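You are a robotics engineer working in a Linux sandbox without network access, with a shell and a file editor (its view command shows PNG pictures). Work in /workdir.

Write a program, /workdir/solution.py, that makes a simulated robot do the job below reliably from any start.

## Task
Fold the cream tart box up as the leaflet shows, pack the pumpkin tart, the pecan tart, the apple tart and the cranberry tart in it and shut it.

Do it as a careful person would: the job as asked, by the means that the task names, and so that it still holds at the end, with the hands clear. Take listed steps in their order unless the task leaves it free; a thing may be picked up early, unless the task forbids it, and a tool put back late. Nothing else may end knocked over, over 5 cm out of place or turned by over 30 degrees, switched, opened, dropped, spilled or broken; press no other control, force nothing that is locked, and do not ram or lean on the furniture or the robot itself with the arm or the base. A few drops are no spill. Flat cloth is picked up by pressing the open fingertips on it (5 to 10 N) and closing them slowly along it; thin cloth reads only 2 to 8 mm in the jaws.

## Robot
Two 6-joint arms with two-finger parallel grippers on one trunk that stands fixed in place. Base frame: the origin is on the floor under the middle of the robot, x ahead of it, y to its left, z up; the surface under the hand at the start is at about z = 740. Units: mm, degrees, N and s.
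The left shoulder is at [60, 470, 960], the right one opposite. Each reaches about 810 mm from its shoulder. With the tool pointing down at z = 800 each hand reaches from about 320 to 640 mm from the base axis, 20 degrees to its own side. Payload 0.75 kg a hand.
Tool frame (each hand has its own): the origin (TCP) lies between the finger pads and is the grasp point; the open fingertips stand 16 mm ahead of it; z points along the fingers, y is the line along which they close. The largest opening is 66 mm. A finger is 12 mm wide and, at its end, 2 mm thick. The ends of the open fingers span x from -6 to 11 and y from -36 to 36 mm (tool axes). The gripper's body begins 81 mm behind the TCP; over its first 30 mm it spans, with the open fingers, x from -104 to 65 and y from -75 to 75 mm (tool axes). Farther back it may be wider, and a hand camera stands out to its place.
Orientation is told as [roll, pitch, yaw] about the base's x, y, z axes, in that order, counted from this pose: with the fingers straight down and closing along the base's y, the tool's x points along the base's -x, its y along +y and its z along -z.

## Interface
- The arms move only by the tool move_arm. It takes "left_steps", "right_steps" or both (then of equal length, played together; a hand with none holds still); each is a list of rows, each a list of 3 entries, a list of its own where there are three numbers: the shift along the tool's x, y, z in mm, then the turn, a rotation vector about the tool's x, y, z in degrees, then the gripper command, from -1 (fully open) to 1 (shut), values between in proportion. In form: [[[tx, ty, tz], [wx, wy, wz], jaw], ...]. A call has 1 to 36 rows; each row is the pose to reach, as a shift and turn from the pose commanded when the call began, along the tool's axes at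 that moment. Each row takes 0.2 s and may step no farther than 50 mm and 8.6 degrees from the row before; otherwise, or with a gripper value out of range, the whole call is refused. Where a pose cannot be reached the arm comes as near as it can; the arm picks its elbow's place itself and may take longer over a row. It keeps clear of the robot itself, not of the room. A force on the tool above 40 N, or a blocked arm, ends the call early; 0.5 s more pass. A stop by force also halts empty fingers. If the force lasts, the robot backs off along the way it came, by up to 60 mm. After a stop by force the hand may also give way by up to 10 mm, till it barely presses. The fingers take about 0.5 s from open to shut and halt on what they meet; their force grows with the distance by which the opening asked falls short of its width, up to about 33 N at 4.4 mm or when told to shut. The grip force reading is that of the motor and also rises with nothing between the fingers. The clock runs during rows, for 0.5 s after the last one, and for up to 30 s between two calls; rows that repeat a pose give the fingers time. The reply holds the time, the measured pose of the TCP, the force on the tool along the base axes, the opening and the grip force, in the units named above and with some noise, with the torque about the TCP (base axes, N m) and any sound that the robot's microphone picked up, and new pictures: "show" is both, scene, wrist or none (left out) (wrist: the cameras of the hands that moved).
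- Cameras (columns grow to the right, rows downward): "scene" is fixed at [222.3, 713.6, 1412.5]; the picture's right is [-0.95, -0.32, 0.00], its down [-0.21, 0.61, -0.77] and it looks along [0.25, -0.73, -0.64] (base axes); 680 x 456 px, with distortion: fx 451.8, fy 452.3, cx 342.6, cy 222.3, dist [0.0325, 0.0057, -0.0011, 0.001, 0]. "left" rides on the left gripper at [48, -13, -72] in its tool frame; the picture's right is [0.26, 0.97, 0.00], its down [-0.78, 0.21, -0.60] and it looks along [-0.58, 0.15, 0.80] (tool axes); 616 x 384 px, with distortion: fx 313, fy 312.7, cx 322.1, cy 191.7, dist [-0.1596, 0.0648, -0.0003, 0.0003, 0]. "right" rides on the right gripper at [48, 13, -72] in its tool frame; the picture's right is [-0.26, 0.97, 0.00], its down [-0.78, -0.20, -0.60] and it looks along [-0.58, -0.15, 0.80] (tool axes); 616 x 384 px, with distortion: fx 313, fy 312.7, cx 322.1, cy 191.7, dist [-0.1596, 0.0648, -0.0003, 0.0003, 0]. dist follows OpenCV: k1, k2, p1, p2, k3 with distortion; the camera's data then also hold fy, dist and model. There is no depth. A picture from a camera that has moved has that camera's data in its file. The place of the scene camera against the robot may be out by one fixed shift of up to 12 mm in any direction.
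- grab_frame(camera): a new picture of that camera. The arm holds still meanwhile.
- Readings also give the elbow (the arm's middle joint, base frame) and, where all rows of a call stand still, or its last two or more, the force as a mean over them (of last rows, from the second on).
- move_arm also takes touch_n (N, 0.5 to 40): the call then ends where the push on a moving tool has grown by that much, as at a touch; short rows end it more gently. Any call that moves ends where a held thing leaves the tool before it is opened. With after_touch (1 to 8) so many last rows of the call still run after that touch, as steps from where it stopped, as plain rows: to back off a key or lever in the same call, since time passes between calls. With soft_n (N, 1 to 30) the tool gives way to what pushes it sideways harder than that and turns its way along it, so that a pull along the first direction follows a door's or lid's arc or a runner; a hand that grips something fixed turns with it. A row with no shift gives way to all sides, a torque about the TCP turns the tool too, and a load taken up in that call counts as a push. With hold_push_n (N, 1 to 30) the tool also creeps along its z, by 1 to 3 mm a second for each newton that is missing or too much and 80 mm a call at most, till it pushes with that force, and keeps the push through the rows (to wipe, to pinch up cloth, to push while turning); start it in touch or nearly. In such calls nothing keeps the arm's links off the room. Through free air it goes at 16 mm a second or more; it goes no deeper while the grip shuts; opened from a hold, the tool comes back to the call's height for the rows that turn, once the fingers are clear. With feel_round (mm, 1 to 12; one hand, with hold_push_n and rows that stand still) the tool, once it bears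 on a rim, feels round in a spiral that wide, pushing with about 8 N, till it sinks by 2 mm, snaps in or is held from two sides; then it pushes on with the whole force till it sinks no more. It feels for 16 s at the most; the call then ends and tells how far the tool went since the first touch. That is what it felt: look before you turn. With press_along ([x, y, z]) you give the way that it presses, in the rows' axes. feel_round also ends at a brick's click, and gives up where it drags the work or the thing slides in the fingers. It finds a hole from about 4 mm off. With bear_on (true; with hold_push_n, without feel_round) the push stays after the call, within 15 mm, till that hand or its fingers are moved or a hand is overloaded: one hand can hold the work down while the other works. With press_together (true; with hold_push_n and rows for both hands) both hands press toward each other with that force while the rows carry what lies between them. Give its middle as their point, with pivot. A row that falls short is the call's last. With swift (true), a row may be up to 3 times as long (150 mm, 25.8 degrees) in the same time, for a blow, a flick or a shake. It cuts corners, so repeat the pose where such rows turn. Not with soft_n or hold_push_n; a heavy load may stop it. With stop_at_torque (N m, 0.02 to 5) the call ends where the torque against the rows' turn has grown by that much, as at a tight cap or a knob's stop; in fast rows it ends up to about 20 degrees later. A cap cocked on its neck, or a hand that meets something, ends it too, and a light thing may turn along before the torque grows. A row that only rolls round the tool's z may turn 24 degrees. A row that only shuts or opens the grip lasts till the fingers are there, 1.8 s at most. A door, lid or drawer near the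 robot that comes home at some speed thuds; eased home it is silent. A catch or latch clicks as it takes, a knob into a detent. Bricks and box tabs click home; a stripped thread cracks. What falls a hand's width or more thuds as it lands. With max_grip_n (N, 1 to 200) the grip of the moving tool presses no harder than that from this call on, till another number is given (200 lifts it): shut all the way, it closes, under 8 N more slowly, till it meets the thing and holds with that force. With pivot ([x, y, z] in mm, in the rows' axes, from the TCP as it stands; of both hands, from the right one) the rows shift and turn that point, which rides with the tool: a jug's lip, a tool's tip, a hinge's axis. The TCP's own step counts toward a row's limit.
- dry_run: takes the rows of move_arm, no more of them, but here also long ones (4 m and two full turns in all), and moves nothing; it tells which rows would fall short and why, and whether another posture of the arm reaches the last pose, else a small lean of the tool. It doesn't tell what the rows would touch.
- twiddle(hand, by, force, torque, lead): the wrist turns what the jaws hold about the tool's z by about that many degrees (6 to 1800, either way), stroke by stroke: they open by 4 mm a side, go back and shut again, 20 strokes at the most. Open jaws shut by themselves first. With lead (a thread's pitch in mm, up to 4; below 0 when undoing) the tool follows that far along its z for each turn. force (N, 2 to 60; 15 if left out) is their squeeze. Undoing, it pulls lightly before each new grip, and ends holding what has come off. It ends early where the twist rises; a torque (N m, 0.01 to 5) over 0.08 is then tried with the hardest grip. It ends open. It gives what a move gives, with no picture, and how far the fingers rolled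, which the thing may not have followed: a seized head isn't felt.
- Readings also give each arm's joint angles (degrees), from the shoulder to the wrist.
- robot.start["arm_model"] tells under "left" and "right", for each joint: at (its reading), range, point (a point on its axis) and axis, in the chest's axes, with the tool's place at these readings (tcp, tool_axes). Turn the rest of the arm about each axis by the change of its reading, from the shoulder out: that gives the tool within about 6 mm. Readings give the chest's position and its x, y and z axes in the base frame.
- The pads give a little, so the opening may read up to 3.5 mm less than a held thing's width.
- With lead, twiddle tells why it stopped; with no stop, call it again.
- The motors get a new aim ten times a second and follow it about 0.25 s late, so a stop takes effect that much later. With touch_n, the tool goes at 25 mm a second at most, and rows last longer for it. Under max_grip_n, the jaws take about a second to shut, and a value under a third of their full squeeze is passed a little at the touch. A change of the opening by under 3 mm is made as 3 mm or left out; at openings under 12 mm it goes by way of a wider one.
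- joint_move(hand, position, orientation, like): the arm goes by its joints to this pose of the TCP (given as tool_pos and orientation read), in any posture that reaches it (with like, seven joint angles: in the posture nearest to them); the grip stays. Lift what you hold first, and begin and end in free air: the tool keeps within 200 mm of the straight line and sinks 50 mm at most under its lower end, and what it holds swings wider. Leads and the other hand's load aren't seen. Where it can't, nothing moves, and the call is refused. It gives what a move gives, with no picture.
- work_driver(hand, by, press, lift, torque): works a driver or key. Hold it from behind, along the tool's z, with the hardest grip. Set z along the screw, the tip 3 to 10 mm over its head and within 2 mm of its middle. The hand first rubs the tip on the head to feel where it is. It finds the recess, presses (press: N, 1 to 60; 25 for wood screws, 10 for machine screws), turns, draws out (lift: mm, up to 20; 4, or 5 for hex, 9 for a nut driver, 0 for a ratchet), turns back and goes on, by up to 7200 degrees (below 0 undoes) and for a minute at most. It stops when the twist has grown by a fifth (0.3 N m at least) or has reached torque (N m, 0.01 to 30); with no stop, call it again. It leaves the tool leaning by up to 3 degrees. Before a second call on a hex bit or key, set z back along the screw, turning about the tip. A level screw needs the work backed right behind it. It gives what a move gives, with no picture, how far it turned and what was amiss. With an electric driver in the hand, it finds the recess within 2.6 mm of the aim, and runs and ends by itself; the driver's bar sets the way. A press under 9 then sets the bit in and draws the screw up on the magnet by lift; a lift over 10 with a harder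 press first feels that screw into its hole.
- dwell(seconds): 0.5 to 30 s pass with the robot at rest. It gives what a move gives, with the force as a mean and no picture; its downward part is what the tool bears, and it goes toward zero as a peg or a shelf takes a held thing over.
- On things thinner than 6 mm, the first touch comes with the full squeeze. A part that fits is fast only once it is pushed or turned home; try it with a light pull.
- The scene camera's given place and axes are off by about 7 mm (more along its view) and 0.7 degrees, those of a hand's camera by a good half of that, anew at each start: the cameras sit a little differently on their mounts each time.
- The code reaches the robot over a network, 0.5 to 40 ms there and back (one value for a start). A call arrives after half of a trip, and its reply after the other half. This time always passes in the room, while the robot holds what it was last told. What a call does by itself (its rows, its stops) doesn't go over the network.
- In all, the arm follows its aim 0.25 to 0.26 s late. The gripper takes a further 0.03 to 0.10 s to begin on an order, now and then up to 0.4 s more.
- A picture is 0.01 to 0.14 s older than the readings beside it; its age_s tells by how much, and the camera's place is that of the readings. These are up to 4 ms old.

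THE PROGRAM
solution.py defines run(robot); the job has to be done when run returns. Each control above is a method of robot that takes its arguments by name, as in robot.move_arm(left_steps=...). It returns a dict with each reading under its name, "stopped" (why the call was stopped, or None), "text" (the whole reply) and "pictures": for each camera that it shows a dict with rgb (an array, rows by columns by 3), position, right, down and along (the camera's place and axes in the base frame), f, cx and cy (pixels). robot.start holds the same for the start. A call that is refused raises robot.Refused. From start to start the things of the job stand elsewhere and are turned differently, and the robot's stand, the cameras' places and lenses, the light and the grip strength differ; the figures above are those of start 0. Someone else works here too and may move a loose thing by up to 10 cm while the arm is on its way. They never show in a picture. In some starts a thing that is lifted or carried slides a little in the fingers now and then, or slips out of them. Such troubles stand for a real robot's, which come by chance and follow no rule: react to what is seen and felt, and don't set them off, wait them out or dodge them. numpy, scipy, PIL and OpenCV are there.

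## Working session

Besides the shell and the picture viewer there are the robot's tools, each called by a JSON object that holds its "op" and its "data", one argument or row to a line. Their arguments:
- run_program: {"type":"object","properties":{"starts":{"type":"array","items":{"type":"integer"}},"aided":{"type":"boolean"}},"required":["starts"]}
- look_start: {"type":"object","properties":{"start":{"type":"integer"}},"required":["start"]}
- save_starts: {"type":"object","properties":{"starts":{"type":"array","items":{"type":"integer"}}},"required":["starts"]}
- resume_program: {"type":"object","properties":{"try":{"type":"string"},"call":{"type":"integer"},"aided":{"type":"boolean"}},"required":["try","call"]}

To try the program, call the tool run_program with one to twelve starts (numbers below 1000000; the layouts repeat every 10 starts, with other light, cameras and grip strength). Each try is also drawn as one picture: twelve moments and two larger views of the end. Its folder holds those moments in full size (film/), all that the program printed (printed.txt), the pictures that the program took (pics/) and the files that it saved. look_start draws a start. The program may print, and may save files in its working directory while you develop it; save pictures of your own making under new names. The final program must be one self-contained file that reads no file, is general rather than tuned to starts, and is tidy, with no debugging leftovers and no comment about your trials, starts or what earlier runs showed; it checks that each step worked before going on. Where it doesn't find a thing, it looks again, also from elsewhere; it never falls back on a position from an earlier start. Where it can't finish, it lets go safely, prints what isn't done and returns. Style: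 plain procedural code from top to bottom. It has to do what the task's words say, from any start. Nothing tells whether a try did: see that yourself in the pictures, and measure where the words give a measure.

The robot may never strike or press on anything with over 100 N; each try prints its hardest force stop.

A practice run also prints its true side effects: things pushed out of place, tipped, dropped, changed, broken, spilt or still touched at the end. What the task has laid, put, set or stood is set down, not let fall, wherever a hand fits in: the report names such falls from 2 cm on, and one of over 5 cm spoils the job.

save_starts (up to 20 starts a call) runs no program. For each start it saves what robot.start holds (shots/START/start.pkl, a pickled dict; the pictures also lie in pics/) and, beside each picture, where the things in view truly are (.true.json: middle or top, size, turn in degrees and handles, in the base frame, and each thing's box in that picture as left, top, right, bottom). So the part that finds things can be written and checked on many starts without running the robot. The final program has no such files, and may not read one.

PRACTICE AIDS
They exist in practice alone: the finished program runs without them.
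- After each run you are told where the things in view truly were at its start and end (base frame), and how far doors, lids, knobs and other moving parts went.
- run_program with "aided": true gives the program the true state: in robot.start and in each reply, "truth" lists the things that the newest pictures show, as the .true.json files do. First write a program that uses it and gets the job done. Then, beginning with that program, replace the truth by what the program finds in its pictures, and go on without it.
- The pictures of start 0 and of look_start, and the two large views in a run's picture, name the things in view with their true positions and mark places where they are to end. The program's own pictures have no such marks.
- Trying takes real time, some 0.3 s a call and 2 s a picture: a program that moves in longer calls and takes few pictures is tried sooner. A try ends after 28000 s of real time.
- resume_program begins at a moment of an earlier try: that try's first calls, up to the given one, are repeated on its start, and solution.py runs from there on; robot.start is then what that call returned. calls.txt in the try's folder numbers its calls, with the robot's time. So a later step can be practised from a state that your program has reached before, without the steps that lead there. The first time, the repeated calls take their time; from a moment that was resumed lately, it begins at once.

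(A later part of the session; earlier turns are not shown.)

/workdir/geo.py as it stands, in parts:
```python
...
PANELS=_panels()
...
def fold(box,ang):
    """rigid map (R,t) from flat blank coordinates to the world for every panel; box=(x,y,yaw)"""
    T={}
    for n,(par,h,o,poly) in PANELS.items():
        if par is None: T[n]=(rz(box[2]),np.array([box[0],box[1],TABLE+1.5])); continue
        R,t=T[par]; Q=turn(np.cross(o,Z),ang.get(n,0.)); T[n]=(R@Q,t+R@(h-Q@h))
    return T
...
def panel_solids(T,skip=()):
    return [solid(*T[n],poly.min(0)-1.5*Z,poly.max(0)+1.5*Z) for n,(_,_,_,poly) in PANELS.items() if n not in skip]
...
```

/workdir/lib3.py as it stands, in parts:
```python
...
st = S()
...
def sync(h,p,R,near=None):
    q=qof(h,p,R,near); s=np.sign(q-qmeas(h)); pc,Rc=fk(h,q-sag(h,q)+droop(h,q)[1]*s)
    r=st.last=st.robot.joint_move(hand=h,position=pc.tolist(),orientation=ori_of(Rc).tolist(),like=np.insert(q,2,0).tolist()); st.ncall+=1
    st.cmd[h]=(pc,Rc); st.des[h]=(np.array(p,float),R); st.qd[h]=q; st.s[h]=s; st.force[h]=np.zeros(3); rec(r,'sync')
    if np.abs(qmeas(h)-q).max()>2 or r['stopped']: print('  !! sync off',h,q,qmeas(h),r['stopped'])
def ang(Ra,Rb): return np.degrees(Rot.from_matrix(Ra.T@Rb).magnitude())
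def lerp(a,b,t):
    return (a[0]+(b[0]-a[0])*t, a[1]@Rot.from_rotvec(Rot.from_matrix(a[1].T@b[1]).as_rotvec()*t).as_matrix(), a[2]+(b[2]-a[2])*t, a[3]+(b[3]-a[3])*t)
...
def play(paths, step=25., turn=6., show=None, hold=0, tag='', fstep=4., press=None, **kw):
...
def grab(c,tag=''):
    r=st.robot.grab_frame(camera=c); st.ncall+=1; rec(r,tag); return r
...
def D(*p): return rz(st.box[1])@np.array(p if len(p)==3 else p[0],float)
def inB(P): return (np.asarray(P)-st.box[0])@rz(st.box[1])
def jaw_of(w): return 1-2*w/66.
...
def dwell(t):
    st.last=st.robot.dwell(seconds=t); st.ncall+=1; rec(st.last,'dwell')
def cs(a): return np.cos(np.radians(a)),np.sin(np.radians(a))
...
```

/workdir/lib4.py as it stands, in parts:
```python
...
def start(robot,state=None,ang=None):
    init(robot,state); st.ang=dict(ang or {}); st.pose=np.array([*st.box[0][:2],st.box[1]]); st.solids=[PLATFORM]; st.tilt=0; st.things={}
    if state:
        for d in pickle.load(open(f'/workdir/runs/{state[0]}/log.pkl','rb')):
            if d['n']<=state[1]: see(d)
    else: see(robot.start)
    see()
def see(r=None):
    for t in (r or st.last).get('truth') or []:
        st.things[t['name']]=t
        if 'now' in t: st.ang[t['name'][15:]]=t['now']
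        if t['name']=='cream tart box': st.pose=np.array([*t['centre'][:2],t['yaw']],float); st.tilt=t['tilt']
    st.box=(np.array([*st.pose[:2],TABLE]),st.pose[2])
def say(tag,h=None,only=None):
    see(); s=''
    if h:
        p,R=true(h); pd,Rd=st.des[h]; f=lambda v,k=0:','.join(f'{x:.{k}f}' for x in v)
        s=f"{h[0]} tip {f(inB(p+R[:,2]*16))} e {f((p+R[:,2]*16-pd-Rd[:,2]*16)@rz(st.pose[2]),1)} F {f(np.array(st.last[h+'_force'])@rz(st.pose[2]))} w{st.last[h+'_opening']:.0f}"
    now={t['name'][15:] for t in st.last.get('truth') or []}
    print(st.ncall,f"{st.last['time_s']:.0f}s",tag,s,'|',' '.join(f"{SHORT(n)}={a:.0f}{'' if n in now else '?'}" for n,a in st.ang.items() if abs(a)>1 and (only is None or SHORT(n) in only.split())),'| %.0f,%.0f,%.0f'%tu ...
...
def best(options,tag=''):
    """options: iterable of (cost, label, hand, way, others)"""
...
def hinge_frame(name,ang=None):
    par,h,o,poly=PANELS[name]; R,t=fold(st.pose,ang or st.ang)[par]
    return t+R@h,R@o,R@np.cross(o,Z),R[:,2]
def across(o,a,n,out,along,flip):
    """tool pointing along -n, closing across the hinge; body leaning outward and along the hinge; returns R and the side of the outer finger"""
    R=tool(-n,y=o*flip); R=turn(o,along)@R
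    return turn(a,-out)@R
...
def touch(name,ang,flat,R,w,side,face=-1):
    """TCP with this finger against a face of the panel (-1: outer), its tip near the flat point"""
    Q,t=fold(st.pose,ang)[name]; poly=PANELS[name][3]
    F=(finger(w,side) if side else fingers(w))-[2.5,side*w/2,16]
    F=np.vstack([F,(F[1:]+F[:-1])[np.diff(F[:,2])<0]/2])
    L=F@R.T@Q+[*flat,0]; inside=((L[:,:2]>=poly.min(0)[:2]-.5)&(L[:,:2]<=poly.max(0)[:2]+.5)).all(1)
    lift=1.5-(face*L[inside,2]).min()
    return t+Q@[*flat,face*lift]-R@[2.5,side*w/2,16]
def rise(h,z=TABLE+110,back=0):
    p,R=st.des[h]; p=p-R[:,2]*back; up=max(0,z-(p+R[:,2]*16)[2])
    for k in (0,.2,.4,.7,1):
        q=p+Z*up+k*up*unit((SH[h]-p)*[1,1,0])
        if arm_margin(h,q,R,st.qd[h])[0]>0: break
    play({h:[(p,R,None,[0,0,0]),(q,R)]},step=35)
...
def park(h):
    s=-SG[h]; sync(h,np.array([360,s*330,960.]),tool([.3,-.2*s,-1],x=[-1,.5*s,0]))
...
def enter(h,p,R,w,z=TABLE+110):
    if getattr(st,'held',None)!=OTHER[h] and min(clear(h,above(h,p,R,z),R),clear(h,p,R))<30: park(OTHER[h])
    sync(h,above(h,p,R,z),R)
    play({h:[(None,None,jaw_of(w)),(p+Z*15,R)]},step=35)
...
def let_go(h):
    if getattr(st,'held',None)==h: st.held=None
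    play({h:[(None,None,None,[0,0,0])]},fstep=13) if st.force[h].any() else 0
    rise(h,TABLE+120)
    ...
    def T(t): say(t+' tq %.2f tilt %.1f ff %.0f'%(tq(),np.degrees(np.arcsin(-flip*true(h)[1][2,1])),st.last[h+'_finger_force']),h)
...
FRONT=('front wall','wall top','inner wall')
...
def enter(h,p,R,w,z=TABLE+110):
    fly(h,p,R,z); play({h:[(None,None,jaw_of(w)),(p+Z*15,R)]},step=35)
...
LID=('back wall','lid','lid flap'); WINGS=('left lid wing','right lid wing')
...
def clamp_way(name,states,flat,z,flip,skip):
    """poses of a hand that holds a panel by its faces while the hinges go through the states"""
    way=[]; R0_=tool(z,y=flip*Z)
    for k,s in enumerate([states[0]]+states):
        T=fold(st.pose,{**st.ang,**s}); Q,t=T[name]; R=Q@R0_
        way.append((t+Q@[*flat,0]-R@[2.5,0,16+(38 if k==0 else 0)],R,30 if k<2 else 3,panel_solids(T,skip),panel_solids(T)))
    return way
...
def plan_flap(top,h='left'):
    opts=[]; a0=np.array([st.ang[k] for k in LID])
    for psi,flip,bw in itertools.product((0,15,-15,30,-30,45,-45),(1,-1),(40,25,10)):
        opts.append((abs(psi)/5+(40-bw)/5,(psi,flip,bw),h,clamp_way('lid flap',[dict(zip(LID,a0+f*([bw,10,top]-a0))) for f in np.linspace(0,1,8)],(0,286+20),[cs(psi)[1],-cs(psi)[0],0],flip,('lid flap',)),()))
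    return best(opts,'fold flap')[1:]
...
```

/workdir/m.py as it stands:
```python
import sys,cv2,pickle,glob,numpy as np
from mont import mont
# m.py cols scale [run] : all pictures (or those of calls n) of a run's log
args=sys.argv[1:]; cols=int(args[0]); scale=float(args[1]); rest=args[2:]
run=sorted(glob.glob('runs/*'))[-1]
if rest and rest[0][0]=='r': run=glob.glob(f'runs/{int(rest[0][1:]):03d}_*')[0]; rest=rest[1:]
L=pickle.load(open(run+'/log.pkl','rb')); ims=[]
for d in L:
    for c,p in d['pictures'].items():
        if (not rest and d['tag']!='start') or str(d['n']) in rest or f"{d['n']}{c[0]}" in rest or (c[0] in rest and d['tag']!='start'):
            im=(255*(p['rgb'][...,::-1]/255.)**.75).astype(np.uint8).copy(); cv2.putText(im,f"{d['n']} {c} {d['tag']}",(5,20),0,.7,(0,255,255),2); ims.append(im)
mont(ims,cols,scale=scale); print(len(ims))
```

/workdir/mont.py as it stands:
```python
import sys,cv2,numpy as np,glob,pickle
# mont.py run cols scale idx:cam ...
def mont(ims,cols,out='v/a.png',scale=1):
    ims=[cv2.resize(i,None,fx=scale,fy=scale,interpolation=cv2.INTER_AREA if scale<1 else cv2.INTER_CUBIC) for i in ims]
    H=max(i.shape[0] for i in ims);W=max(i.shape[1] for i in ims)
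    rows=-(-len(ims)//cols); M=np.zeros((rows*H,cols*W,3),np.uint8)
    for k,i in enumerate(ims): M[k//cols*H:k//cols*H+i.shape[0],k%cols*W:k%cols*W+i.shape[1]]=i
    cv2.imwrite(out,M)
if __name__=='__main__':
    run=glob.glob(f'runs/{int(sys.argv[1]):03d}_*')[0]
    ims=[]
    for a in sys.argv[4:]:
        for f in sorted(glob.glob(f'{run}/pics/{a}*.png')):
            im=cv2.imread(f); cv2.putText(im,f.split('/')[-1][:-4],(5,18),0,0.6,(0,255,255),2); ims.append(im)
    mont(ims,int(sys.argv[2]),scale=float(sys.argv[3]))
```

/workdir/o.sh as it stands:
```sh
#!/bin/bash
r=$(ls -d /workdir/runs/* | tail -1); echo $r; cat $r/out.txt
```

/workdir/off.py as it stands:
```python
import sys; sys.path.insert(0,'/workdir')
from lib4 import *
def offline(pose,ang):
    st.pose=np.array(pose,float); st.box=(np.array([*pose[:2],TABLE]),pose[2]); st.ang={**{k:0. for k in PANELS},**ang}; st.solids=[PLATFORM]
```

View /workdir/start0/pics/000_scene.png

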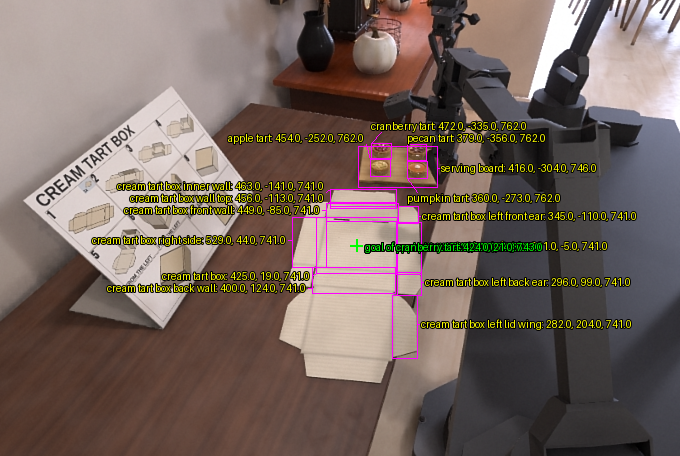

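```bash
cd /workdir; cat >> lib4.py <<'E'
def plan_wing(name,top,h='left',psis=(32,38,26),r=33,v=254):
    sg=PANELS[name][2][0]; opts=[]
    for (k,psi),flip in itertools.product(enumerate(psis),(1,-1)):
        opts.append((k*3,(psi,flip),h,clamp_way(name,[{name:a} for a in np.linspace(st.ang.get(name,0),top,9)],(sg*(77.7+r),v),[-sg*cs(psi)[1],-cs(psi)[0],0],flip,(name,'lid flap','lid')),()))
        opts[-1]=opts[-1][:3]+([w[:4]+(w[3]+panel_solids(fold(st.pose,st.ang),[k for k in PANELS if k!='lid']),) for w in opts[-1][3]],())
    return best(opts,'fold '+name)[1:]
def clamp_fold(h,way,wait=3):
    only='BW L LF LLW RLW'
    sync(h,way[0][0]-way[0][1][:,2]*15,way[0][1]); play({h:[(None,None,jaw_of(30)),way[0][:2],way[1][:2]]},step=14); play({h:[(None,None,1)]},hold=1); say('clamped',h,only)
    play({h:[w[:2] for w in way[2:-2]]},step=12,turn=6.5); say('half',h,only); play({h:[way[-2][:2]]},step=12,turn=6.5); say('more',h,only); play({h:[way[-1][:2]]},step=12,turn=6.5,hold=1); say('over',h,only)
    dwell(wait); play({h:[w[:2] for w in way[-2:5:-1]]},step=14,turn=6.5); play({h:[(None,None,jaw_of(25))]}); p,R=st.des[h]; play({h:[(p-R[:,2]*50,R)]}); say('rest',h,only)
E
cat > t6.py <<'E'
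from off import *
offline((403,26,15),{'left side':90,'right side':90,'front wall':90,'wall top':80,'inner wall':100,'back wall':42,'lid':14,**{k:88 for k in PANELS if 'ear' in k}})
for n in WINGS:
    try: plan_wing(n,160)
    except RuntimeError as e: print(e)
    st.ang[n]=90
E
python t6.py
cat > solution.py <<'E'
import sys; sys.path.insert(0,'/workdir')
from lib4 import *
@guard
def run(robot):
    start(robot,('058_start0',250)); say('start'); st.held=h='right'; st.ang['right back ear']=88
    for n in WINGS: see(); clamp_fold(*plan_wing(n,160)); grab('scene')
    see(); clamp_fold(*plan_flap(125)); grab('scene'); say('')
E
grep -n "" runs/059_start0/out.txt | head -30
```

```text
   plan fold left lid wing left (32, 1) margin 30 
   plan fold right lid wing left (32, -1) margin 16 
1:250 726s start  | IW=101 FW=90 WT=80 LS=90 RS=90 LF=20 L=14 LBE=88 BW=42? RFE=90 | 400,29,15 
2:   plan fold left lid wing left (0, 1) margin 6 {'body': (6, 5), 'q6': (12, 1)}
3:253 732s clamped l tip -109,186,132 e 0.8,0.1,0.6 F -1,4,3 w2 | LF=20 L=14 BW=42 | 400,29,15 
4:254 734s half l tip -85,161,149 e -2.2,0.0,-0.3 F -2,3,1 w2 | LF=6 L=15 BW=41 LLW=77 | 400,28,15 
5:255 737s over l tip -57,172,142 e -6.9,0.0,-0.9 F -2,5,4 w2 | LF=-25 L=11 BW=41? LLW=131 | 401,27,16 
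6:259 745s rest l tip -81,192,191 e 0.3,-0.6,0.2 F 2,-3,-1 w25 | LF=-4 L=10 BW=42 LLW=74 | 402,26,16 
7:   plan fold right lid wing left (0, 1) margin 7 {'body': (7, 6)}
8:263 752s clamped l tip 105,194,126 e -0.3,1.1,-0.2 F -2,3,3 w2 | LF=-4 L=10 BW=42 LLW=74? | 402,26,16 
9:264 755s half l tip 81,175,142 e 1.8,1.2,-0.6 F 5,-2,-1 w2 | LF=-4 L=10 RLW=78 BW=42? LLW=74 | 402,26,15 
10:265 757s over l tip 60,187,135 e 7.6,6.1,-1.9 F 6,-1,-2 w3 | LF=-24 L=-1 RLW=130 BW=42? LLW=74 | 403,26,15 
11:269 765s rest l tip 77,204,180 e -0.5,-1.2,-1.9 F 3,-2,-2 w25 | LF=-4 L=1 RLW=75 BW=40 LLW=74? | 403,26,15 
12:   plan fold flap left (0, -1, 10) margin 28 
13:273 771s clamped l tip 2,252,145 e -0.1,-0.2,-1.7 F -2,2,2 w2 | LF=-4 L=1 RLW=75 BW=40 LLW=74 | 403,26,15 
14:274 774s half l tip 3,261,116 e 0.7,0.5,0.8 F -2,2,0 w2 | LF=65 L=5 RLW=75 BW=24 LLW=74 | 403,26,15 
15:275 776s over l tip 3,262,75 e 0.4,1.0,-0.3 F -2,4,2 w2 | LF=121 L=5 RLW=75 BW=14 LLW=74 | 403,26,15 
16:Traceback (most recent call last):
17:  File "/workdir/lib3.py", line 130, in run
18:    try: f(robot)
19:         ~^^^^^^^
20:  File "solution.py", line 7, in run
21:    see(); clamp_fold(*plan_flap(120)); grab('scene'); say('')
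22:           ~~~~~~~~~~^^^^^^^^^^^^^^^^^
23:  File "/workdir/lib4.py", line 350, in clamp_fold
24:    dwell(wait); play({h:[w[:2] for w in way[-2:4:-1]]},step=14,turn=8); play({h:[(None,None,jaw_of(25))]}); p,R=st.des[h]; play({h:[(p-R[:,2]*50,R)]}); say('rest',h,only)
25:                 ~~~~^^^^^^^^^^^^^^^^^^^^^^^^^^^^^^^^^^^^^^^^^^^^^^^^^^
26:  File "/workdir/lib3.py", line 82, in play
27:    r=st.last=st.robot.move_arm(**args,**kw); st.ncall+=1
28:              ~~~~~~~~~~~~~~~~~^^^^^^^^^^^^^
```

{"op": "resume_program", "data": {
  "try": "058_start0",
  "call": 250,
  "aided": true
}}

```text
start 0: the program ran to its end; ended at 789 s after 33 calls; force stops 0; side effects: tart box front is still touched; tart box inner is still touched; picture: runs/060_start0/film.png
truly, at the start (base frame, mm): cream tart box middle [425.0, 19.0, 741.0], turned 13.0 degrees; pumpkin tart middle [360.0, -273.0, 762.0], turned -77.0 degrees; cream tart box inside top [424.0, 21.0, 743.0], turned 13.0 degrees; pecan tart middle [379.0, -356.0, 762.0], turned -37.0 degrees; apple tart middle [454.0, -252.0, 762.0], turned 3.0 degrees; cranberry tart middle [472.0, -335.0, 762.0], turned 43.0 degrees; cream tart box left side middle [321.0, -5.0, 741.0], turned to 0.0 degrees (shut 90.0, open 0.0); cream tart box left front ear middle [345.0, -110.0, 741.0], turned to -0.0 degrees (shut 90.0, open 0.0); cream tart box left back ear middle [296.0, 99.0, 741.0], turned to 0.0 degrees (shut 90.0, open 0.0); cream tart box front wall middle [449.0, -85.0, 741.0], turned to -0.0 degrees (shut 90.0, open 0.0); cream tart box back wall middle [400.0, 124.0, 741.0], turned to -0.0 degrees (shut 90.0, open 0.0); cream tart box wall top middle [456.0, -113.0, 741.0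], turned to -0.0 degrees (shut 90.0, open 0.0); cream tart box inner wall middle [463.0, -141.0, 741.0], turned to -0.0 degrees (shut 90.0, open 0.0); cream tart box left lid wing middle [282.0, 204.0, 741.0], turned to 0.0 degrees (shut 90.0, open 0.0); serving board middle [416.0, -304.0, 746.0], turned -77.0 degrees; cream tart box right side middle [529.0, 44.0, 741.0], turned to -0.0 degrees (shut 90.0, open 0.0)
truly, at the end (base frame, mm): cream tart box middle [401.0, 29.0, 741.0], turned 15.0 degrees; pumpkin tart middle [360.0, -273.0, 762.0], turned -77.0 degrees; cream tart box inside top [400.0, 31.0, 743.0], turned 15.0 degrees; pecan tart middle [379.0, -356.0, 762.0], turned -37.0 degrees; cream tart box inner wall middle [420.0, -43.0, 769.0], turned to 100.9 degrees (shut 90.0, open 0.0); cream tart box front wall middle [421.0, -50.0, 767.0], turned to 89.9 degrees (shut 90.0, open 0.0); cream tart box wall top middle [420.0, -46.0, 793.0], turned to 79.5 degrees (shut 90.0, open 0.0); cream tart box right front ear middle [471.0, -33.0, 767.0], turned to 89.6 degrees (shut 90.0, open 0.0); cream tart box lid flap middle [334.0, 281.0, 852.0], turned to 69.9 degrees (shut 90.0, open 0.0); cream tart box left side middle [322.0, 9.0, 767.0], turned to 90.1 degrees (shut 90.0, open 0.0); cream tart box right side middle [479.0, 50.0, 767.0], turned to 90.1 degrees (shut 90.0, open 0.0); cream tart box lid middle [350.0, 220.0, 794.0], turned to 13.1 degrees (shut 90.0, open 0.0); cream tart box right lid wing middle [427.0, 233.0, 812.0], turned to 88.5 degrees (shut 90.0, open 0.0); cream tart box left lid wing middle [278.0, 194.0, 812.0], turned to 89.6 degrees (shut 90.0, open 0.0); cream tart box left back ear middle [329.0, 92.0, 767.0], turned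 to 88.4 degrees (shut 90.0, open 0.0); cream tart box right back ear middle [432.0, 118.0, 767.0], turned to 90.4 degrees (shut 90.0, open 0.0)
truly, parts that move: cream tart box left side turns from 90 (shut) to 0 (open) degrees: 0 at the start, 0 to 90.1 on the way, 90.1 at the end; cream tart box left front ear turns from 90 (shut) to 0 (open) degrees: -0 at the start, -0 to -0 on the way, -0 at the end; cream tart box left back ear turns from 90 (shut) to 0 (open) degrees: 0 at the start, 0 to 88.4 on the way, 88.4 at the end; cream tart box front wall turns from 90 (shut) to 0 (open) degrees: -0 at the start, -0 to 89.9 on the way, 89.9 at the end; cream tart box back wall turns from 90 (shut) to 0 (open) degrees: -0 at the start, -0 to 41.7 on the way, 7.7 at the end; cream tart box wall top turns from 90 (shut) to 0 (open) degrees: -0 at the start, -0 to 79.5 on the way, 79.5 at the end; cream tart box inner wall turns from 90 (shut) to 0 (open) degrees: -0 at the start, -0 to 100.9 on the way, 100.9 at the end; cream tart box left lid wing turns from 90 (shut) to 0 (open) degrees: 0 at the start, 0 to 89.6 on the way, 89.6 at the end
```

```bash
cd /workdir; ./o.sh; python m.py 3 1 s
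```

```text
/workdir/runs/060_start0
250 726s start  | IW=101 FW=90 WT=80 LS=90 RS=90 LF=20 L=14 LBE=88 BW=42 RFE=90 | 400,29,15 
   plan fold left lid wing left (32, 1) margin 30 
253 732s clamped l tip -112,188,135 e 0.5,-0.2,1.3 F -0,2,2 w2 | LF=20 L=14 BW=41 | 400,29,15 
254 738s half l tip -62,163,152 e -1.8,0.3,0.4 F -3,6,2 w2 | LF=20 L=16 BW=41 | 400,29,15 
255 739s more l tip -53,170,147 e -1.9,0.0,0.5 F -2,1,4 w2 | L=16 BW=41 | 400,29,15 
256 740s over l tip -47,181,141 e -2.9,1.7,-0.4 F -1,3,4 w2 | LF=-38 L=15 BW=40 | 400,28,15 
260 749s rest l tip -69,163,203 e -1.6,0.7,-0.1 F 0,0,-2 w25 | LF=2 L=13 BW=39 | 400,29,15 
   plan fold right lid wing left (38, -1) margin 19 
264 753s clamped l tip 114,194,130 e 1.0,0.2,0.9 F 6,-3,-1 w2 | LF=2 L=12 BW=41 LLW=90 | 400,29,15 
265 759s half l tip 61,171,148 e 0.3,0.8,0.6 F 3,-4,-0 w2 | LF=2 L=15 RLW=118 BW=38 LLW=90 | 400,29,15 
266 760s more l tip 51,177,143 e 0.3,0.4,-0.0 F 1,-3,1 w2 | LF=2 L=16 RLW=138 BW=37 LLW=90 | 400,29,15 
267 762s over l tip 43,188,135 e 2.8,2.3,-1.3 F 2,-3,-2 w2 | LF=-45 L=13 RLW=154 BW=37 LLW=90 | 401,29,14 
271 770s rest l tip 63,167,199 e -1.9,-0.1,-0.5 F 1,0,-2 w25 | LF=-23 L=13 RLW=88 BW=39 LLW=90 | 401,29,15 
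   plan fold flap left (0, -1, 10) margin 26 
275 776s clamped l tip 3,234,163 e 0.1,-0.6,0.0 F -3,2,3 w2 | LF=-23 L=12 RLW=88 BW=39? LLW=90 | 401,29,15 
276 779s half l tip 4,257,111 e 0.6,0.0,1.0 F -1,3,0 w2 | LF=81 L=14 RLW=88 BW=39? LLW=90 | 400,29,15 
277 780s more l tip 4,258,93 e 0.2,0.2,0.2 F -2,4,1 w2 | LF=102 L=14 RLW=88 BW=39? LLW=90 | 400,29,15 
278 782s over l tip 4,259,74 e 0.1,-0.1,0.4 F -2,4,1 w2 | LF=123 L=13 RLW=88 BW=8 LLW=90 | 400,29,15 
282 789s rest l tip 4,238,158 e 1.8,-0.1,1.1 F 1,-1,-2 w25 | LF=70 L=13 RLW=88 BW=8? LLW=90 | 401,29,15 
283 789s   | IW=101 FW=90 WT=80 LS=90 RS=90 LF=70 L=13 LBE=88 RLW=88 BW=8? LLW=90 RFE=90 RBE=90? | 401,29,15 
3
```

View /workdir/v/a.png

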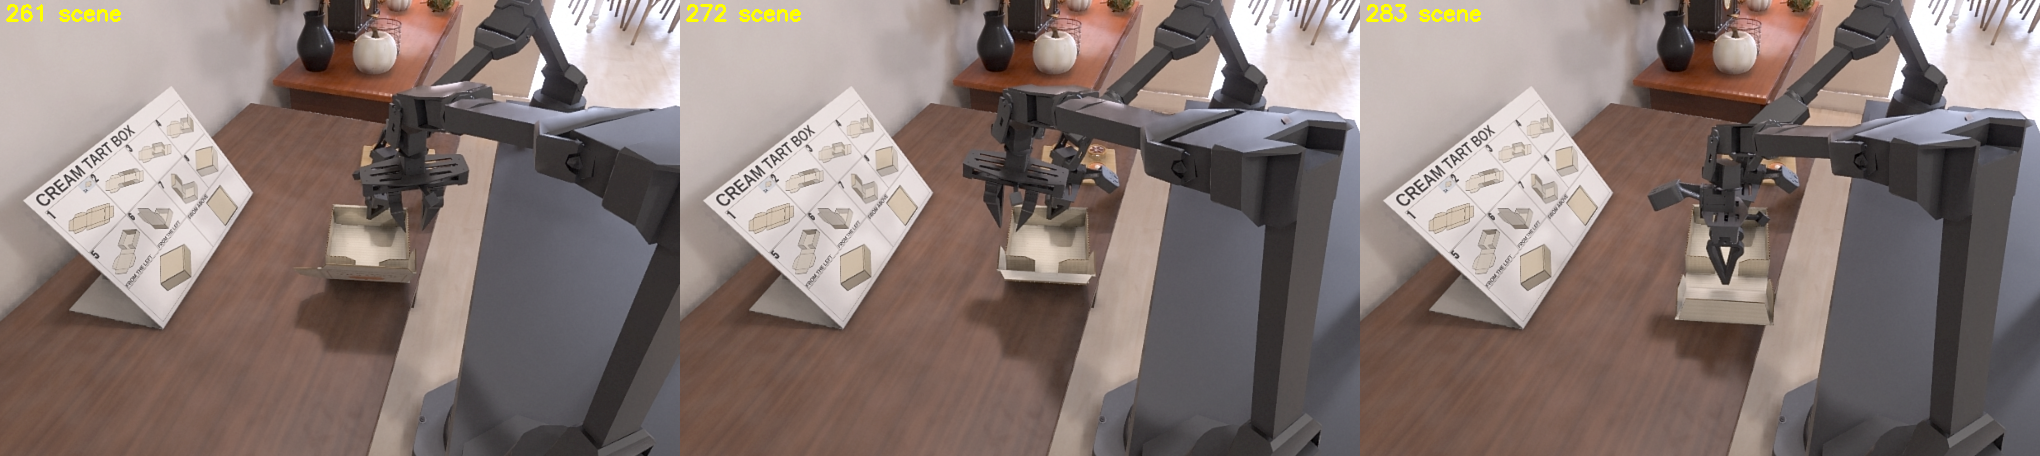

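```bash
cd /workdir; cat >> lib4.py <<'E'
def on_face(name,ang,v,off=0,u=0):
    Q,t=fold(st.pose,ang)[name]; return t+Q@[u,v,-1.5-off]
def straddle(wall,Pa,Pb,along,flip):
    c,o,a,n=hinge_frame(wall); R=across(o,a,n,np.degrees(np.arctan2((Pa-Pb)@n,(Pb-Pa)@o)),along,flip)
    return (Pa+Pb)/2-R@[2.5,0,16],R,np.linalg.norm(Pa-Pb)
def plan_shut():
    c,o,a,n=hinge_frame('back wall'); a0=np.array([st.ang[k] for k in LID[:2]]); opts=[]; h='left'; skip=LID+WINGS
    A=lambda bw,l,lf=None:{**st.ang,'back wall':bw,'lid':l,'lid flap':lf or st.ang['lid flap']}
    for along,flip in itertools.product((0,-12,12,-24,24),(1,-1)):
        way=[]; R=across(o,a,n,66,along,flip)
        for th,s in ((a0-[9,3],175),(a0-[9,3],130),(a0,130),(np.maximum(a0,(55,14)),130),((72,18),115),((84,22),80),((88,26),50)):
            ang=A(*th); T=fold(st.pose,ang); p=touch('lid',ang,(0,134+min(s,130)),R,54,-flip)+T['lid'][0][:,1]*max(0,s-130)
            way.append((p,R,54,panel_solids(T,skip),panel_solids(T)))
        for l in (32,42,52,62,70,78,84):
            ang=A(90,l); T=fold(st.pose,ang)
            way.append(straddle('back wall',on_face('lid',ang,134+42),on_face('back wall',ang,134-15),along,flip)+(panel_solids(T,skip),panel_solids(T)))
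        opts.append((abs(along)/6,(along,flip),h,way,()))
    rear=best(opts,'shut rear')[2]
    c,o,a,n=hinge_frame('front wall'); opts=[]; h='right'; skip=FRONT+('lid','lid flap'); lf=st.ang['lid flap']
    for along,flip in itertools.product((0,-12,12,-24,24),(1,-1)):
        R=across(o,a,n,45,along,flip); T=fold(st.pose,A(90,62)); S=(panel_solids(T,FRONT),panel_solids(T))
        p=touch('front wall',st.ang,(0,-81.5-40),R,0,0); way=[(p+o*15,R,0,*S),(p,R,0,*S)]
        for l,f,off in ((62,lf,14),(62,lf,0),(66,90,0),(70,103,0),(75,100,0),(79,96,0)):
            ang=A(90,l,f); T=fold(st.pose,ang); r={75:28,79:20}.get(l,32)
            way.append(straddle('front wall',on_face('lid',ang,286-22,off),on_face('lid flap',ang,286+r,off),along,flip)+(panel_solids(T,skip),panel_solids(T)))
        R=across(o,a,n,25,along,flip)
        for l in (66,80,85,90):
            ang=A(90,l); T=fold(st.pose,ang); way.append((touch('lid',ang,(0,286-14),R,0,0),R,0,panel_solids(T,skip),panel_solids(T)))
        opts.append((abs(along)/6,(along,flip),h,way,()))
    return rear,best(opts,'shut front')[2]
def J(way): return [(p,R,jaw_of(w)) for p,R,w,*_ in way]
def shut(rear,front):
    only='BW L LF LLW RLW LBE RBE'
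    enter('right',*front[0][:3]); play({'right':J(front[:2])},step=8); say('stop','right',only); st.held='right'
    sync('left',rear[0][0]+Z*10,rear[0][1]); play({'left':J(rear[:3])},step=20); say('behind','left',only)
    for k in (slice(3,5),slice(5,7),slice(7,8),slice(8,9),slice(9,10),slice(10,11)): play({'left':J(rear[k])},step=10,turn=4); say('lid','left',only)
    grab('scene')
    play({'right':J([front[0]])+[(front[2][0]+D(0,-15,0),front[2][1],jaw_of(front[2][2]))]+J(front[2:4])},step=10); say('corner','right',only)
    mid=lambda a,b:lerp(J([a])[0]+(0,),J([b])[0]+(0,),.5)[:3]
    for f,r in zip(J(front[4:8]),(mid(rear[10],rear[11]),J(rear)[11],mid(rear[11],rear[12]),J(rear)[12])): play({'right':[f],'left':[r]},step=5,turn=3); say('flap','right',only)
    grab('scene')
    p,R=st.des['right']; play({'right':[(p-R[:,2]*30,R)]+J(front[8:10])},step=15); say('top','right',only)
    play({'right':J(front[10:11])},step=5); say('down','right',only)
    play({'right':J(front[11:12])},step=4); say('down','right',only)
    play({'right':[(None,None,None,-10*Z)]},hold=2); say('press','right',only); grab('scene')
    p,R=st.des['left']; play({'left':[(p-R[:,2]*60,R)]}); say('left off','right',only)
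    let_go('right'); say('rest'); dwell(10); say('rest'); grab('scene')
E
cat > t6.py <<'E'
from off import *
offline((403,26,15),{'left side':90,'right side':90,'front wall':90,'wall top':80,'inner wall':100,'back wall':30,'lid':13,'lid flap':70,**{k:88 for k in PANELS if 'ear' in k or 'wing' in k}})
r,f=plan_shut()
for w in r+f: print(inB(w[0]+w[1][:,2]*16).round(),round(np.degrees(np.arccos(-w[1][2,2]))),round(w[2]))
E
python t6.py
cat > solution.py <<'E'
import sys; sys.path.insert(0,'/workdir')
from lib4 import *
@guard
def run(robot):
    start(robot,('060_start0',283)); say('start'); st.held=h='right'
    park('left'); grab('scene'); say('')
    play({h:[(None,None,None,[0,0,0])]},fstep=13); play({h:[(None,None,jaw_of(30))]},hold=1); rise(h,back=30); st.held=None; say('free'); 
    if st.ang['back wall']<15: st.ang['back wall']=30
    shut(*plan_shut())
E
```

```text
   plan shut rear left (0, 1) margin 19 
   plan shut front right (0, -1) margin 30 
[  2. 296.  78.] 66 54
[  2. 257.  55.] 66 54
[  2. 236.  89.] 66 54
[  2. 172. 140.] 66 54
[  3. 111. 142.] 66 54
[  2.  78. 106.] 66 54
[ 3. 75. 76.] 66 54
[ 2. 72. 65.] 66 56
[ 2. 69. 63.] 59 55
[ 2. 66. 60.] 51 54
[ 2. 64. 57.] 44 52
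[ 2. 63. 54.] 37 51
[ 2. 62. 52.] 31 49
[ 2. 61. 49.] 26 48
[  3. -99.  42.] 45 0
[  2. -84.  42.] 45 0
[  2. -56. 122.] 12 62
[  2. -55. 111.] 14 46
[  2. -54.  98.] 31 41
[  2. -53.  87.] 44 37
[  2. -56.  77.] 43 35
[  2. -58.  72.] 34 30
[  2. -43. 113.] 25 0
[  2. -54.  81.] 25 0
[  3. -56.  69.] 25 0
[  2. -56.  56.] 25 0
```

{"op": "resume_program", "data": {
  "try": "060_start0",
  "call": 283,
  "aided": true
}}

```text
start 0: the program ran to its end; ended at 794 s after 5 calls; force stops 0; side effects: none; picture: runs/061_start0/film.png
truly, at the start (base frame, mm): cream tart box middle [425.0, 19.0, 741.0], turned 13.0 degrees; pumpkin tart middle [360.0, -273.0, 762.0], turned -77.0 degrees; cream tart box inside top [424.0, 21.0, 743.0], turned 13.0 degrees; pecan tart middle [379.0, -356.0, 762.0], turned -37.0 degrees; apple tart middle [454.0, -252.0, 762.0], turned 3.0 degrees; cranberry tart middle [472.0, -335.0, 762.0], turned 43.0 degrees; cream tart box left side middle [321.0, -5.0, 741.0], turned to 0.0 degrees (shut 90.0, open 0.0); cream tart box left front ear middle [345.0, -110.0, 741.0], turned to -0.0 degrees (shut 90.0, open 0.0); cream tart box left back ear middle [296.0, 99.0, 741.0], turned to 0.0 degrees (shut 90.0, open 0.0); cream tart box front wall middle [449.0, -85.0, 741.0], turned to -0.0 degrees (shut 90.0, open 0.0); cream tart box back wall middle [400.0, 124.0, 741.0], turned to -0.0 degrees (shut 90.0, open 0.0); cream tart box wall top middle [456.0, -113.0, 741.0], turned to -0.0 degrees (shut 90.0, open 0.0); cream tart box inner wall middle [463.0, -141.0, 741.0], turned to -0.0 degrees (shut 90.0, open 0.0); cream tart box left lid wing middle [282.0, 204.0, 741.0], turned to 0.0 degrees (shut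 90.0, open 0.0); serving board middle [416.0, -304.0, 746.0], turned -77.0 degrees; cream tart box right side middle [529.0, 44.0, 741.0], turned to -0.0 degrees (shut 90.0, open 0.0)
truly, at the end (base frame, mm): cream tart box middle [401.0, 29.0, 741.0], turned 15.0 degrees; pumpkin tart middle [360.0, -273.0, 762.0], turned -77.0 degrees; cream tart box inside top [400.0, 31.0, 743.0], turned 15.0 degrees; pecan tart middle [379.0, -356.0, 762.0], turned -37.0 degrees; apple tart middle [454.0, -252.0, 762.0], turned 3.0 degrees; cream tart box wall top middle [421.0, -46.0, 793.0], turned to 79.3 degrees (shut 90.0, open 0.0); cream tart box inner wall middle [420.0, -43.0, 769.0], turned to 99.8 degrees (shut 90.0, open 0.0); cream tart box front wall middle [422.0, -50.0, 767.0], turned to 89.5 degrees (shut 90.0, open 0.0); cream tart box right front ear middle [471.0, -33.0, 767.0], turned to 89.6 degrees (shut 90.0, open 0.0); cream tart box lid flap middle [334.0, 281.0, 852.0], turned to 69.9 degrees (shut 90.0, open 0.0); cream tart box left side middle [322.0, 9.0, 767.0], turned to 90.1 degrees (shut 90.0, open 0.0); cream tart box right side middle [479.0, 50.0, 767.0], turned to 90.1 degrees (shut 90.0, open 0.0); cream tart box right lid wing middle [427.0, 233.0, 812.0], turned to 88.5 degrees (shut 90.0, open 0.0); cream tart box left back ear middle [329.0, 92.0, 767.0], turned to 88.4 degrees (shut 90.0, open 0.0); cream tart box right back ear middle [432.0, 118.0, 767.0], turned to 90.4 degrees (shut 90.0, open 0.0); cream tart box lid middle [350.0, 220.0, 794.0], turned to 12.9 degrees (shut 90.0, open 0.0)
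truly, parts that move: cream tart box left side turns from 90 (shut) to 0 (open) degrees: 0 at the start, 0 to 90.1 on the way, 90.1 at the end; cream tart box left front ear turns from 90 (shut) to 0 (open) degrees: -0 at the start, -0 to -0 on the way, -0 at the end; cream tart box left back ear turns from 90 (shut) to 0 (open) degrees: 0 at the start, 0 to 88.4 on the way, 88.4 at the end; cream tart box front wall turns from 90 (shut) to 0 (open) degrees: -0 at the start, -0 to 89.9 on the way, 89.5 at the end; cream tart box back wall turns from 90 (shut) to 0 (open) degrees: -0 at the start, -0 to 41.7 on the way, 16.5 at the end; cream tart box wall top turns from 90 (shut) to 0 (open) degrees: -0 at the start, -0 to 79.5 on the way, 79.3 at the end; cream tart box inner wall turns from 90 (shut) to 0 (open) degrees: -0 at the start, -0 to 100.9 on the way, 99.8 at the end; cream tart box left lid wing turns from 90 (shut) to 0 (open) degrees: 0 at the start, 0 to 89.6 on the way, 89.6 at the end
```

```bash
cd /workdir; ./o.sh; python m.py 3 1 s
```

```text
/workdir/runs/061_start0
283 789s start  | IW=101 FW=90 WT=80 RFE=90 LF=70 LS=90 RS=90 L=13 LBE=88 RLW=88 BW=8? LLW=90 RBE=90 | 401,29,15 
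285 791s   | IW=101 FW=90 WT=80 RFE=90 LF=70 LS=90 RS=90 L=13 LBE=88 RLW=88 BW=16 LLW=90? RBE=90 | 401,29,15 
288 794s free  | IW=100 FW=90 WT=79 RFE=90 LF=70 LS=90 RS=90 L=13 LBE=88 RLW=88 BW=16? LLW=90 RBE=90 | 401,29,15 
   plan shut rear left (-12, 1) margin -6 {'table': (-29, 1), 'room': (6, 0), 'sing': (-6, 11)}
Traceback (most recent call last):
  File "/workdir/lib3.py", line 130, in run
    try: f(robot)
         ~^^^^^^^
  File "solution.py", line 9, in run
    shut(*plan_shut())
          ~~~~~~~~~^^
  File "/workdir/lib4.py", line 404, in plan_shut
    rear=best(opts,'shut rear')[2]
         ~~~~^^^^^^^^^^^^^^^^^^
  File "/workdir/lib4.py", line 61, in best
    if top[1]<0: raise RuntimeError('no plan '+tag)
                 ^^^^^^^^^^^^^^^^^^^^^^^^^^^^^^^^^^
RuntimeError: no plan shut rear
1
```

```bash
cd /workdir; python - <<'E'
s=open('lib4.py').read()
s=s.replace("for th,s in ((a0-[9,3],175),(a0-[9,3],130),(a0,130),(np.maximum(a0,(55,14)),130),((72,18),115),((84,22),80),((88,26),50)):","for th,s,w in ((a0-[4,2],175,20),(a0-[4,2],130,20),(np.maximum(a0,(35,12)),130,20),(np.maximum(a0,(55,14)),130,30),((72,18),115,54),((84,22),80,54),((88,26),50,54)):")
s=s.replace("p=touch('lid',ang,(0,134+min(s,130)),R,54,-flip)+T['lid'][0][:,1]*max(0,s-130)\n            way.append((p,R,54,","p=touch('lid',ang,(0,134+min(s,130)),R,w,-flip)+T['lid'][0][:,1]*max(0,s-130)\n            way.append((p,R,w,")
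s=s.replace("sync('left',rear[0][0]+Z*10,rear[0][1]); play(","sync('left',rear[0][0]+Z*60+D(0,20,0),rear[0][1]); play({'left':[(None,None,jaw_of(20))]}); play(")
open('lib4.py','w').write(s)
E
sed -i "s/'back wall':30/'back wall':16/" t6.py; python t6.py | head -8
cat > solution.py <<'E'
import sys; sys.path.insert(0,'/workdir')
from lib4 import *
@guard
def run(robot):
    start(robot,('061_start0',288)); say('start')
    shut(*plan_shut())
E
```

```text
   plan shut rear left (0, 1) margin 9 {'table': (9, 1)}
   plan shut front right (0, -1) margin 30 
[  2. 303.  61.] 66 20
[  2. 261.  43.] 66 20
[  2. 218. 117.] 66 20
[  3. 167. 151.] 66 30
[  3. 111. 142.] 66 54
[  2.  78. 106.] 66 54
```

{"op": "resume_program", "data": {
  "try": "061_start0",
  "call": 288,
  "aided": true
}}

```text
start 0: the program ran to its end; ended at 844 s after 29 calls; force stops 0; side effects: tart box lid is still touched; picture: runs/062_start0/film.png
truly, at the start (base frame, mm): cream tart box middle [425.0, 19.0, 741.0], turned 13.0 degrees; pumpkin tart middle [360.0, -273.0, 762.0], turned -77.0 degrees; cream tart box inside top [424.0, 21.0, 743.0], turned 13.0 degrees; pecan tart middle [379.0, -356.0, 762.0], turned -37.0 degrees; apple tart middle [454.0, -252.0, 762.0], turned 3.0 degrees; cranberry tart middle [472.0, -335.0, 762.0], turned 43.0 degrees; cream tart box left side middle [321.0, -5.0, 741.0], turned to 0.0 degrees (shut 90.0, open 0.0); cream tart box left front ear middle [345.0, -110.0, 741.0], turned to -0.0 degrees (shut 90.0, open 0.0); cream tart box left back ear middle [296.0, 99.0, 741.0], turned to 0.0 degrees (shut 90.0, open 0.0); cream tart box front wall middle [449.0, -85.0, 741.0], turned to -0.0 degrees (shut 90.0, open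 0.0); cream tart box back wall middle [400.0, 124.0, 741.0], turned to -0.0 degrees (shut 90.0, open 0.0); cream tart box wall top middle [456.0, -113.0, 741.0], turned to -0.0 degrees (shut 90.0, open 0.0); cream tart box inner wall middle [463.0, -141.0, 741.0], turned to -0.0 degrees (shut 90.0, open 0.0); cream tart box left lid wing middle [282.0, 204.0, 741.0], turned to 0.0 degrees (shut 90.0, open 0.0); serving board middle [416.0, -304.0, 746.0], turned -77.0 degrees; cream tart box right side middle [529.0, 44.0, 741.0], turned to -0.0 degrees (shut 90.0, open 0.0)
truly, at the end (base frame, mm): cream tart box middle [429.0, -57.0, 742.0], turned 15.0 degrees; cream tart box inside top [428.0, -55.0, 743.0], turned 15.0 degrees; pecan tart middle [379.0, -356.0, 762.0], turned -37.0 degrees; apple tart middle [454.0, -252.0, 762.0], turned 3.0 degrees; cranberry tart middle [472.0, -335.0, 762.0], turned 43.0 degrees; cream tart box lid middle [392.0, 80.0, 851.0], turned to 22.1 degrees (shut 90.0, open 0.0); cream tart box lid flap middle [390.0, 90.0, 937.0], turned to 70.1 degrees (shut 90.0, open 0.0); cream tart box right lid wing middle [472.0, 84.0, 861.0], turned to 88.4 degrees (shut 90.0, open 0.0); cream tart box left back ear middle [357.0, 6.0, 767.0], turned to 88.4 degrees (shut 90.0, open 0.0); cream tart box right back ear middle [460.0, 32.0, 767.0], turned to 90.1 degrees (shut 90.0, open 0.0); cream tart box back wall middle [403.0, 39.0, 761.0], turned to 47.9 degrees (shut 90.0, open 0.0); cream tart box wall top middle [449.0, -133.0, 793.0], turned to 79.4 degrees (shut 90.0, open 0.0); cream tart box left side middle [350.0, -78.0, 767.0], turned to 90.1 degrees (shut 90.0, open 0.0); cream tart box inner wall middle [448.0, -129.0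, 769.0], turned to 99.6 degrees (shut 90.0, open 0.0); cream tart box front wall middle [450.0, -136.0, 767.0], turned to 89.5 degrees (shut 90.0, open 0.0); serving board middle [416.0, -304.0, 746.0], turned -77.0 degrees
truly, parts that move: cream tart box left side turns from 90 (shut) to 0 (open) degrees: 0 at the start, 0 to 90.1 on the way, 90.1 at the end; cream tart box left front ear turns from 90 (shut) to 0 (open) degrees: -0 at the start, -0 to -0 on the way, -0 at the end; cream tart box left back ear turns from 90 (shut) to 0 (open) degrees: 0 at the start, 0 to 90.1 on the way, 88.4 at the end; cream tart box front wall turns from 90 (shut) to 0 (open) degrees: -0 at the start, -0 to 90.5 on the way, 89.5 at the end; cream tart box back wall turns from 90 (shut) to 0 (open) degrees: -0 at the start, -0 to 90.5 on the way, 47.9 at the end; cream tart box wall top turns from 90 (shut) to 0 (open) degrees: -0 at the start, -0 to 79.5 on the way, 79.4 at the end; cream tart box inner wall turns from 90 (shut) to 0 (open) degrees: -0 at the start, -0 to 100.9 on the way, 99.6 at the end; cream tart box left lid wing turns from 90 (shut) to 0 (open) degrees: 0 at the start, 0 to 89.6 on the way, 89.5 at the end
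```

```bash
cd /workdir; ./o.sh; python m.py 3 1 s
```

```text
/workdir/runs/062_start0
288 794s start  | IW=100 FW=90 WT=79 RFE=90? LF=70 LS=90 RS=90 L=13 RLW=88 LLW=90 LBE=88 RBE=90 BW=16 | 401,29,15 
   plan shut rear left (0, 1) margin 11 {'table': (11, 1)}
   plan shut front right (0, -1) margin 30 
291 799s stop r tip 1,-83,42 e -1.6,1.8,0.0 F -4,-2,2 w0 | LF=70 L=13 RLW=88 LLW=90 LBE=88 RBE=90 BW=16 | 401,29,15 
294 805s behind l tip 0,218,116 e -2.8,0.6,-0.7 F 0,1,-4 w20 | LF=70 L=14 RLW=88 LLW=90 LBE=88 RBE=90 BW=34 | 400,30,15 
295 808s lid l tip 3,105,142 e 0.1,1.7,0.6 F -1,3,2 w54 | LF=70 L=20 RLW=88 LLW=90 LBE=88 RBE=90 BW=60 | 399,36,15 t13
296 811s lid l tip 3,71,76 e 0.7,0.7,0.6 F -2,4,3 w54 | LF=70 L=20 RLW=88 LLW=90 LBE=90 RBE=90 BW=90 | 400,34,15 t9
297 812s lid l tip 3,75,64 e 2.1,2.6,-0.3 F -2,5,3 w54 | LF=70 L=26 RLW=88 LLW=90 LBE=90 RBE=90 BW=90 | 403,29,15 t5
298 812s lid l tip 2,77,62 e 5.0,3.8,-1.1 F 1,5,-2 w54 | LF=70 L=32 RLW=88 LLW=90 LBE=90 RBE=90 BW=90 | 406,26,14 t4
299 814s lid l tip 2,78,59 e 6.5,4.9,-1.3 F 0,6,-2 w54 | LF=70 L=40 RLW=88 LLW=90 LBE=90 RBE=90 BW=90 | 408,24,14 t2
300 814s lid l tip 3,77,56 e 7.8,5.6,-1.1 F -0,6,-2 w51 | LF=70 L=50 RLW=88 LLW=90 LBE=90 RBE=90 BW=90 | 409,23,14 t1
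302 818s corner r tip -1,30,112 e 0.4,0.3,0.9 F 2,0,3 w46 | LF=70 L=22 RLW=88 LLW=90? LBE=88 RBE=90? BW=52 | 427,-52,16 
303 820s flap r tip -1,31,98 e 0.4,0.6,0.1 F 6,3,-2 w40 | LF=70 L=22 RLW=88 LLW=90? LBE=88 RBE=90? BW=53 | 427,-52,16 
304 822s flap r tip -3,32,85 e -0.6,-0.3,-2.5 F 1,0,1 w37 | LF=70 L=23 RLW=88 LLW=90? LBE=88 RBE=90? BW=54 | 428,-53,15 
305 823s flap r tip -4,30,77 e -1.2,0.3,-0.3 F -0,0,1 w34 | LF=70 L=23 RLW=88 LLW=90? LBE=88 RBE=90? BW=55 | 428,-53,15 
306 824s flap r tip -3,32,72 e -0.7,0.8,0.1 F -5,-2,1 w31 | LF=70 L=24 RLW=88 LLW=90? LBE=88 RBE=90? BW=56 | 429,-56,15 
308 826s top r tip -3,37,80 e -0.7,0.6,-0.1 F 0,-0,2 w0 | LF=70 L=24 RLW=88 LLW=90? LBE=88 RBE=90? BW=56 | 429,-57,15 
309 828s down r tip -3,35,68 e -0.4,0.2,-0.8 F 0,-0,1 w0 | LF=70 L=24 RLW=88 LLW=90? LBE=88 RBE=90? BW=56 | 429,-57,15 
310 829s down r tip -3,35,54 e -0.7,0.7,-2.2 F 1,1,2 w0 | LF=70 L=24 RLW=88 LLW=90? LBE=88 RBE=90? BW=56 | 429,-57,15 
311 830s press r tip -4,31,51 e -1.2,-2.7,-5.0 F -2,-1,0 w0 | LF=70 L=24 RLW=88 LLW=90? LBE=88 RBE=90? BW=56 | 429,-57,15 
313 832s left off r tip -4,31,51 e -1.2,-2.7,-5.0 F -2,-0,1 w0 | LF=70 L=22 RLW=88 LLW=90? LBE=88 RBE=90? BW=48 | 429,-57,15 
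315 834s rest  | IW=100 FW=90 WT=79 RFE=90? LF=70 LS=90 RS=90 L=22 RLW=88 LLW=90? LBE=88 RBE=90? BW=48 | 429,-57,15 
316 844s rest  | IW=100 FW=90 WT=79 RFE=90? LF=70 LS=90 RS=90 L=22 RLW=88 LLW=90? LBE=88 RBE=90? BW=48 | 429,-57,15 
4
```

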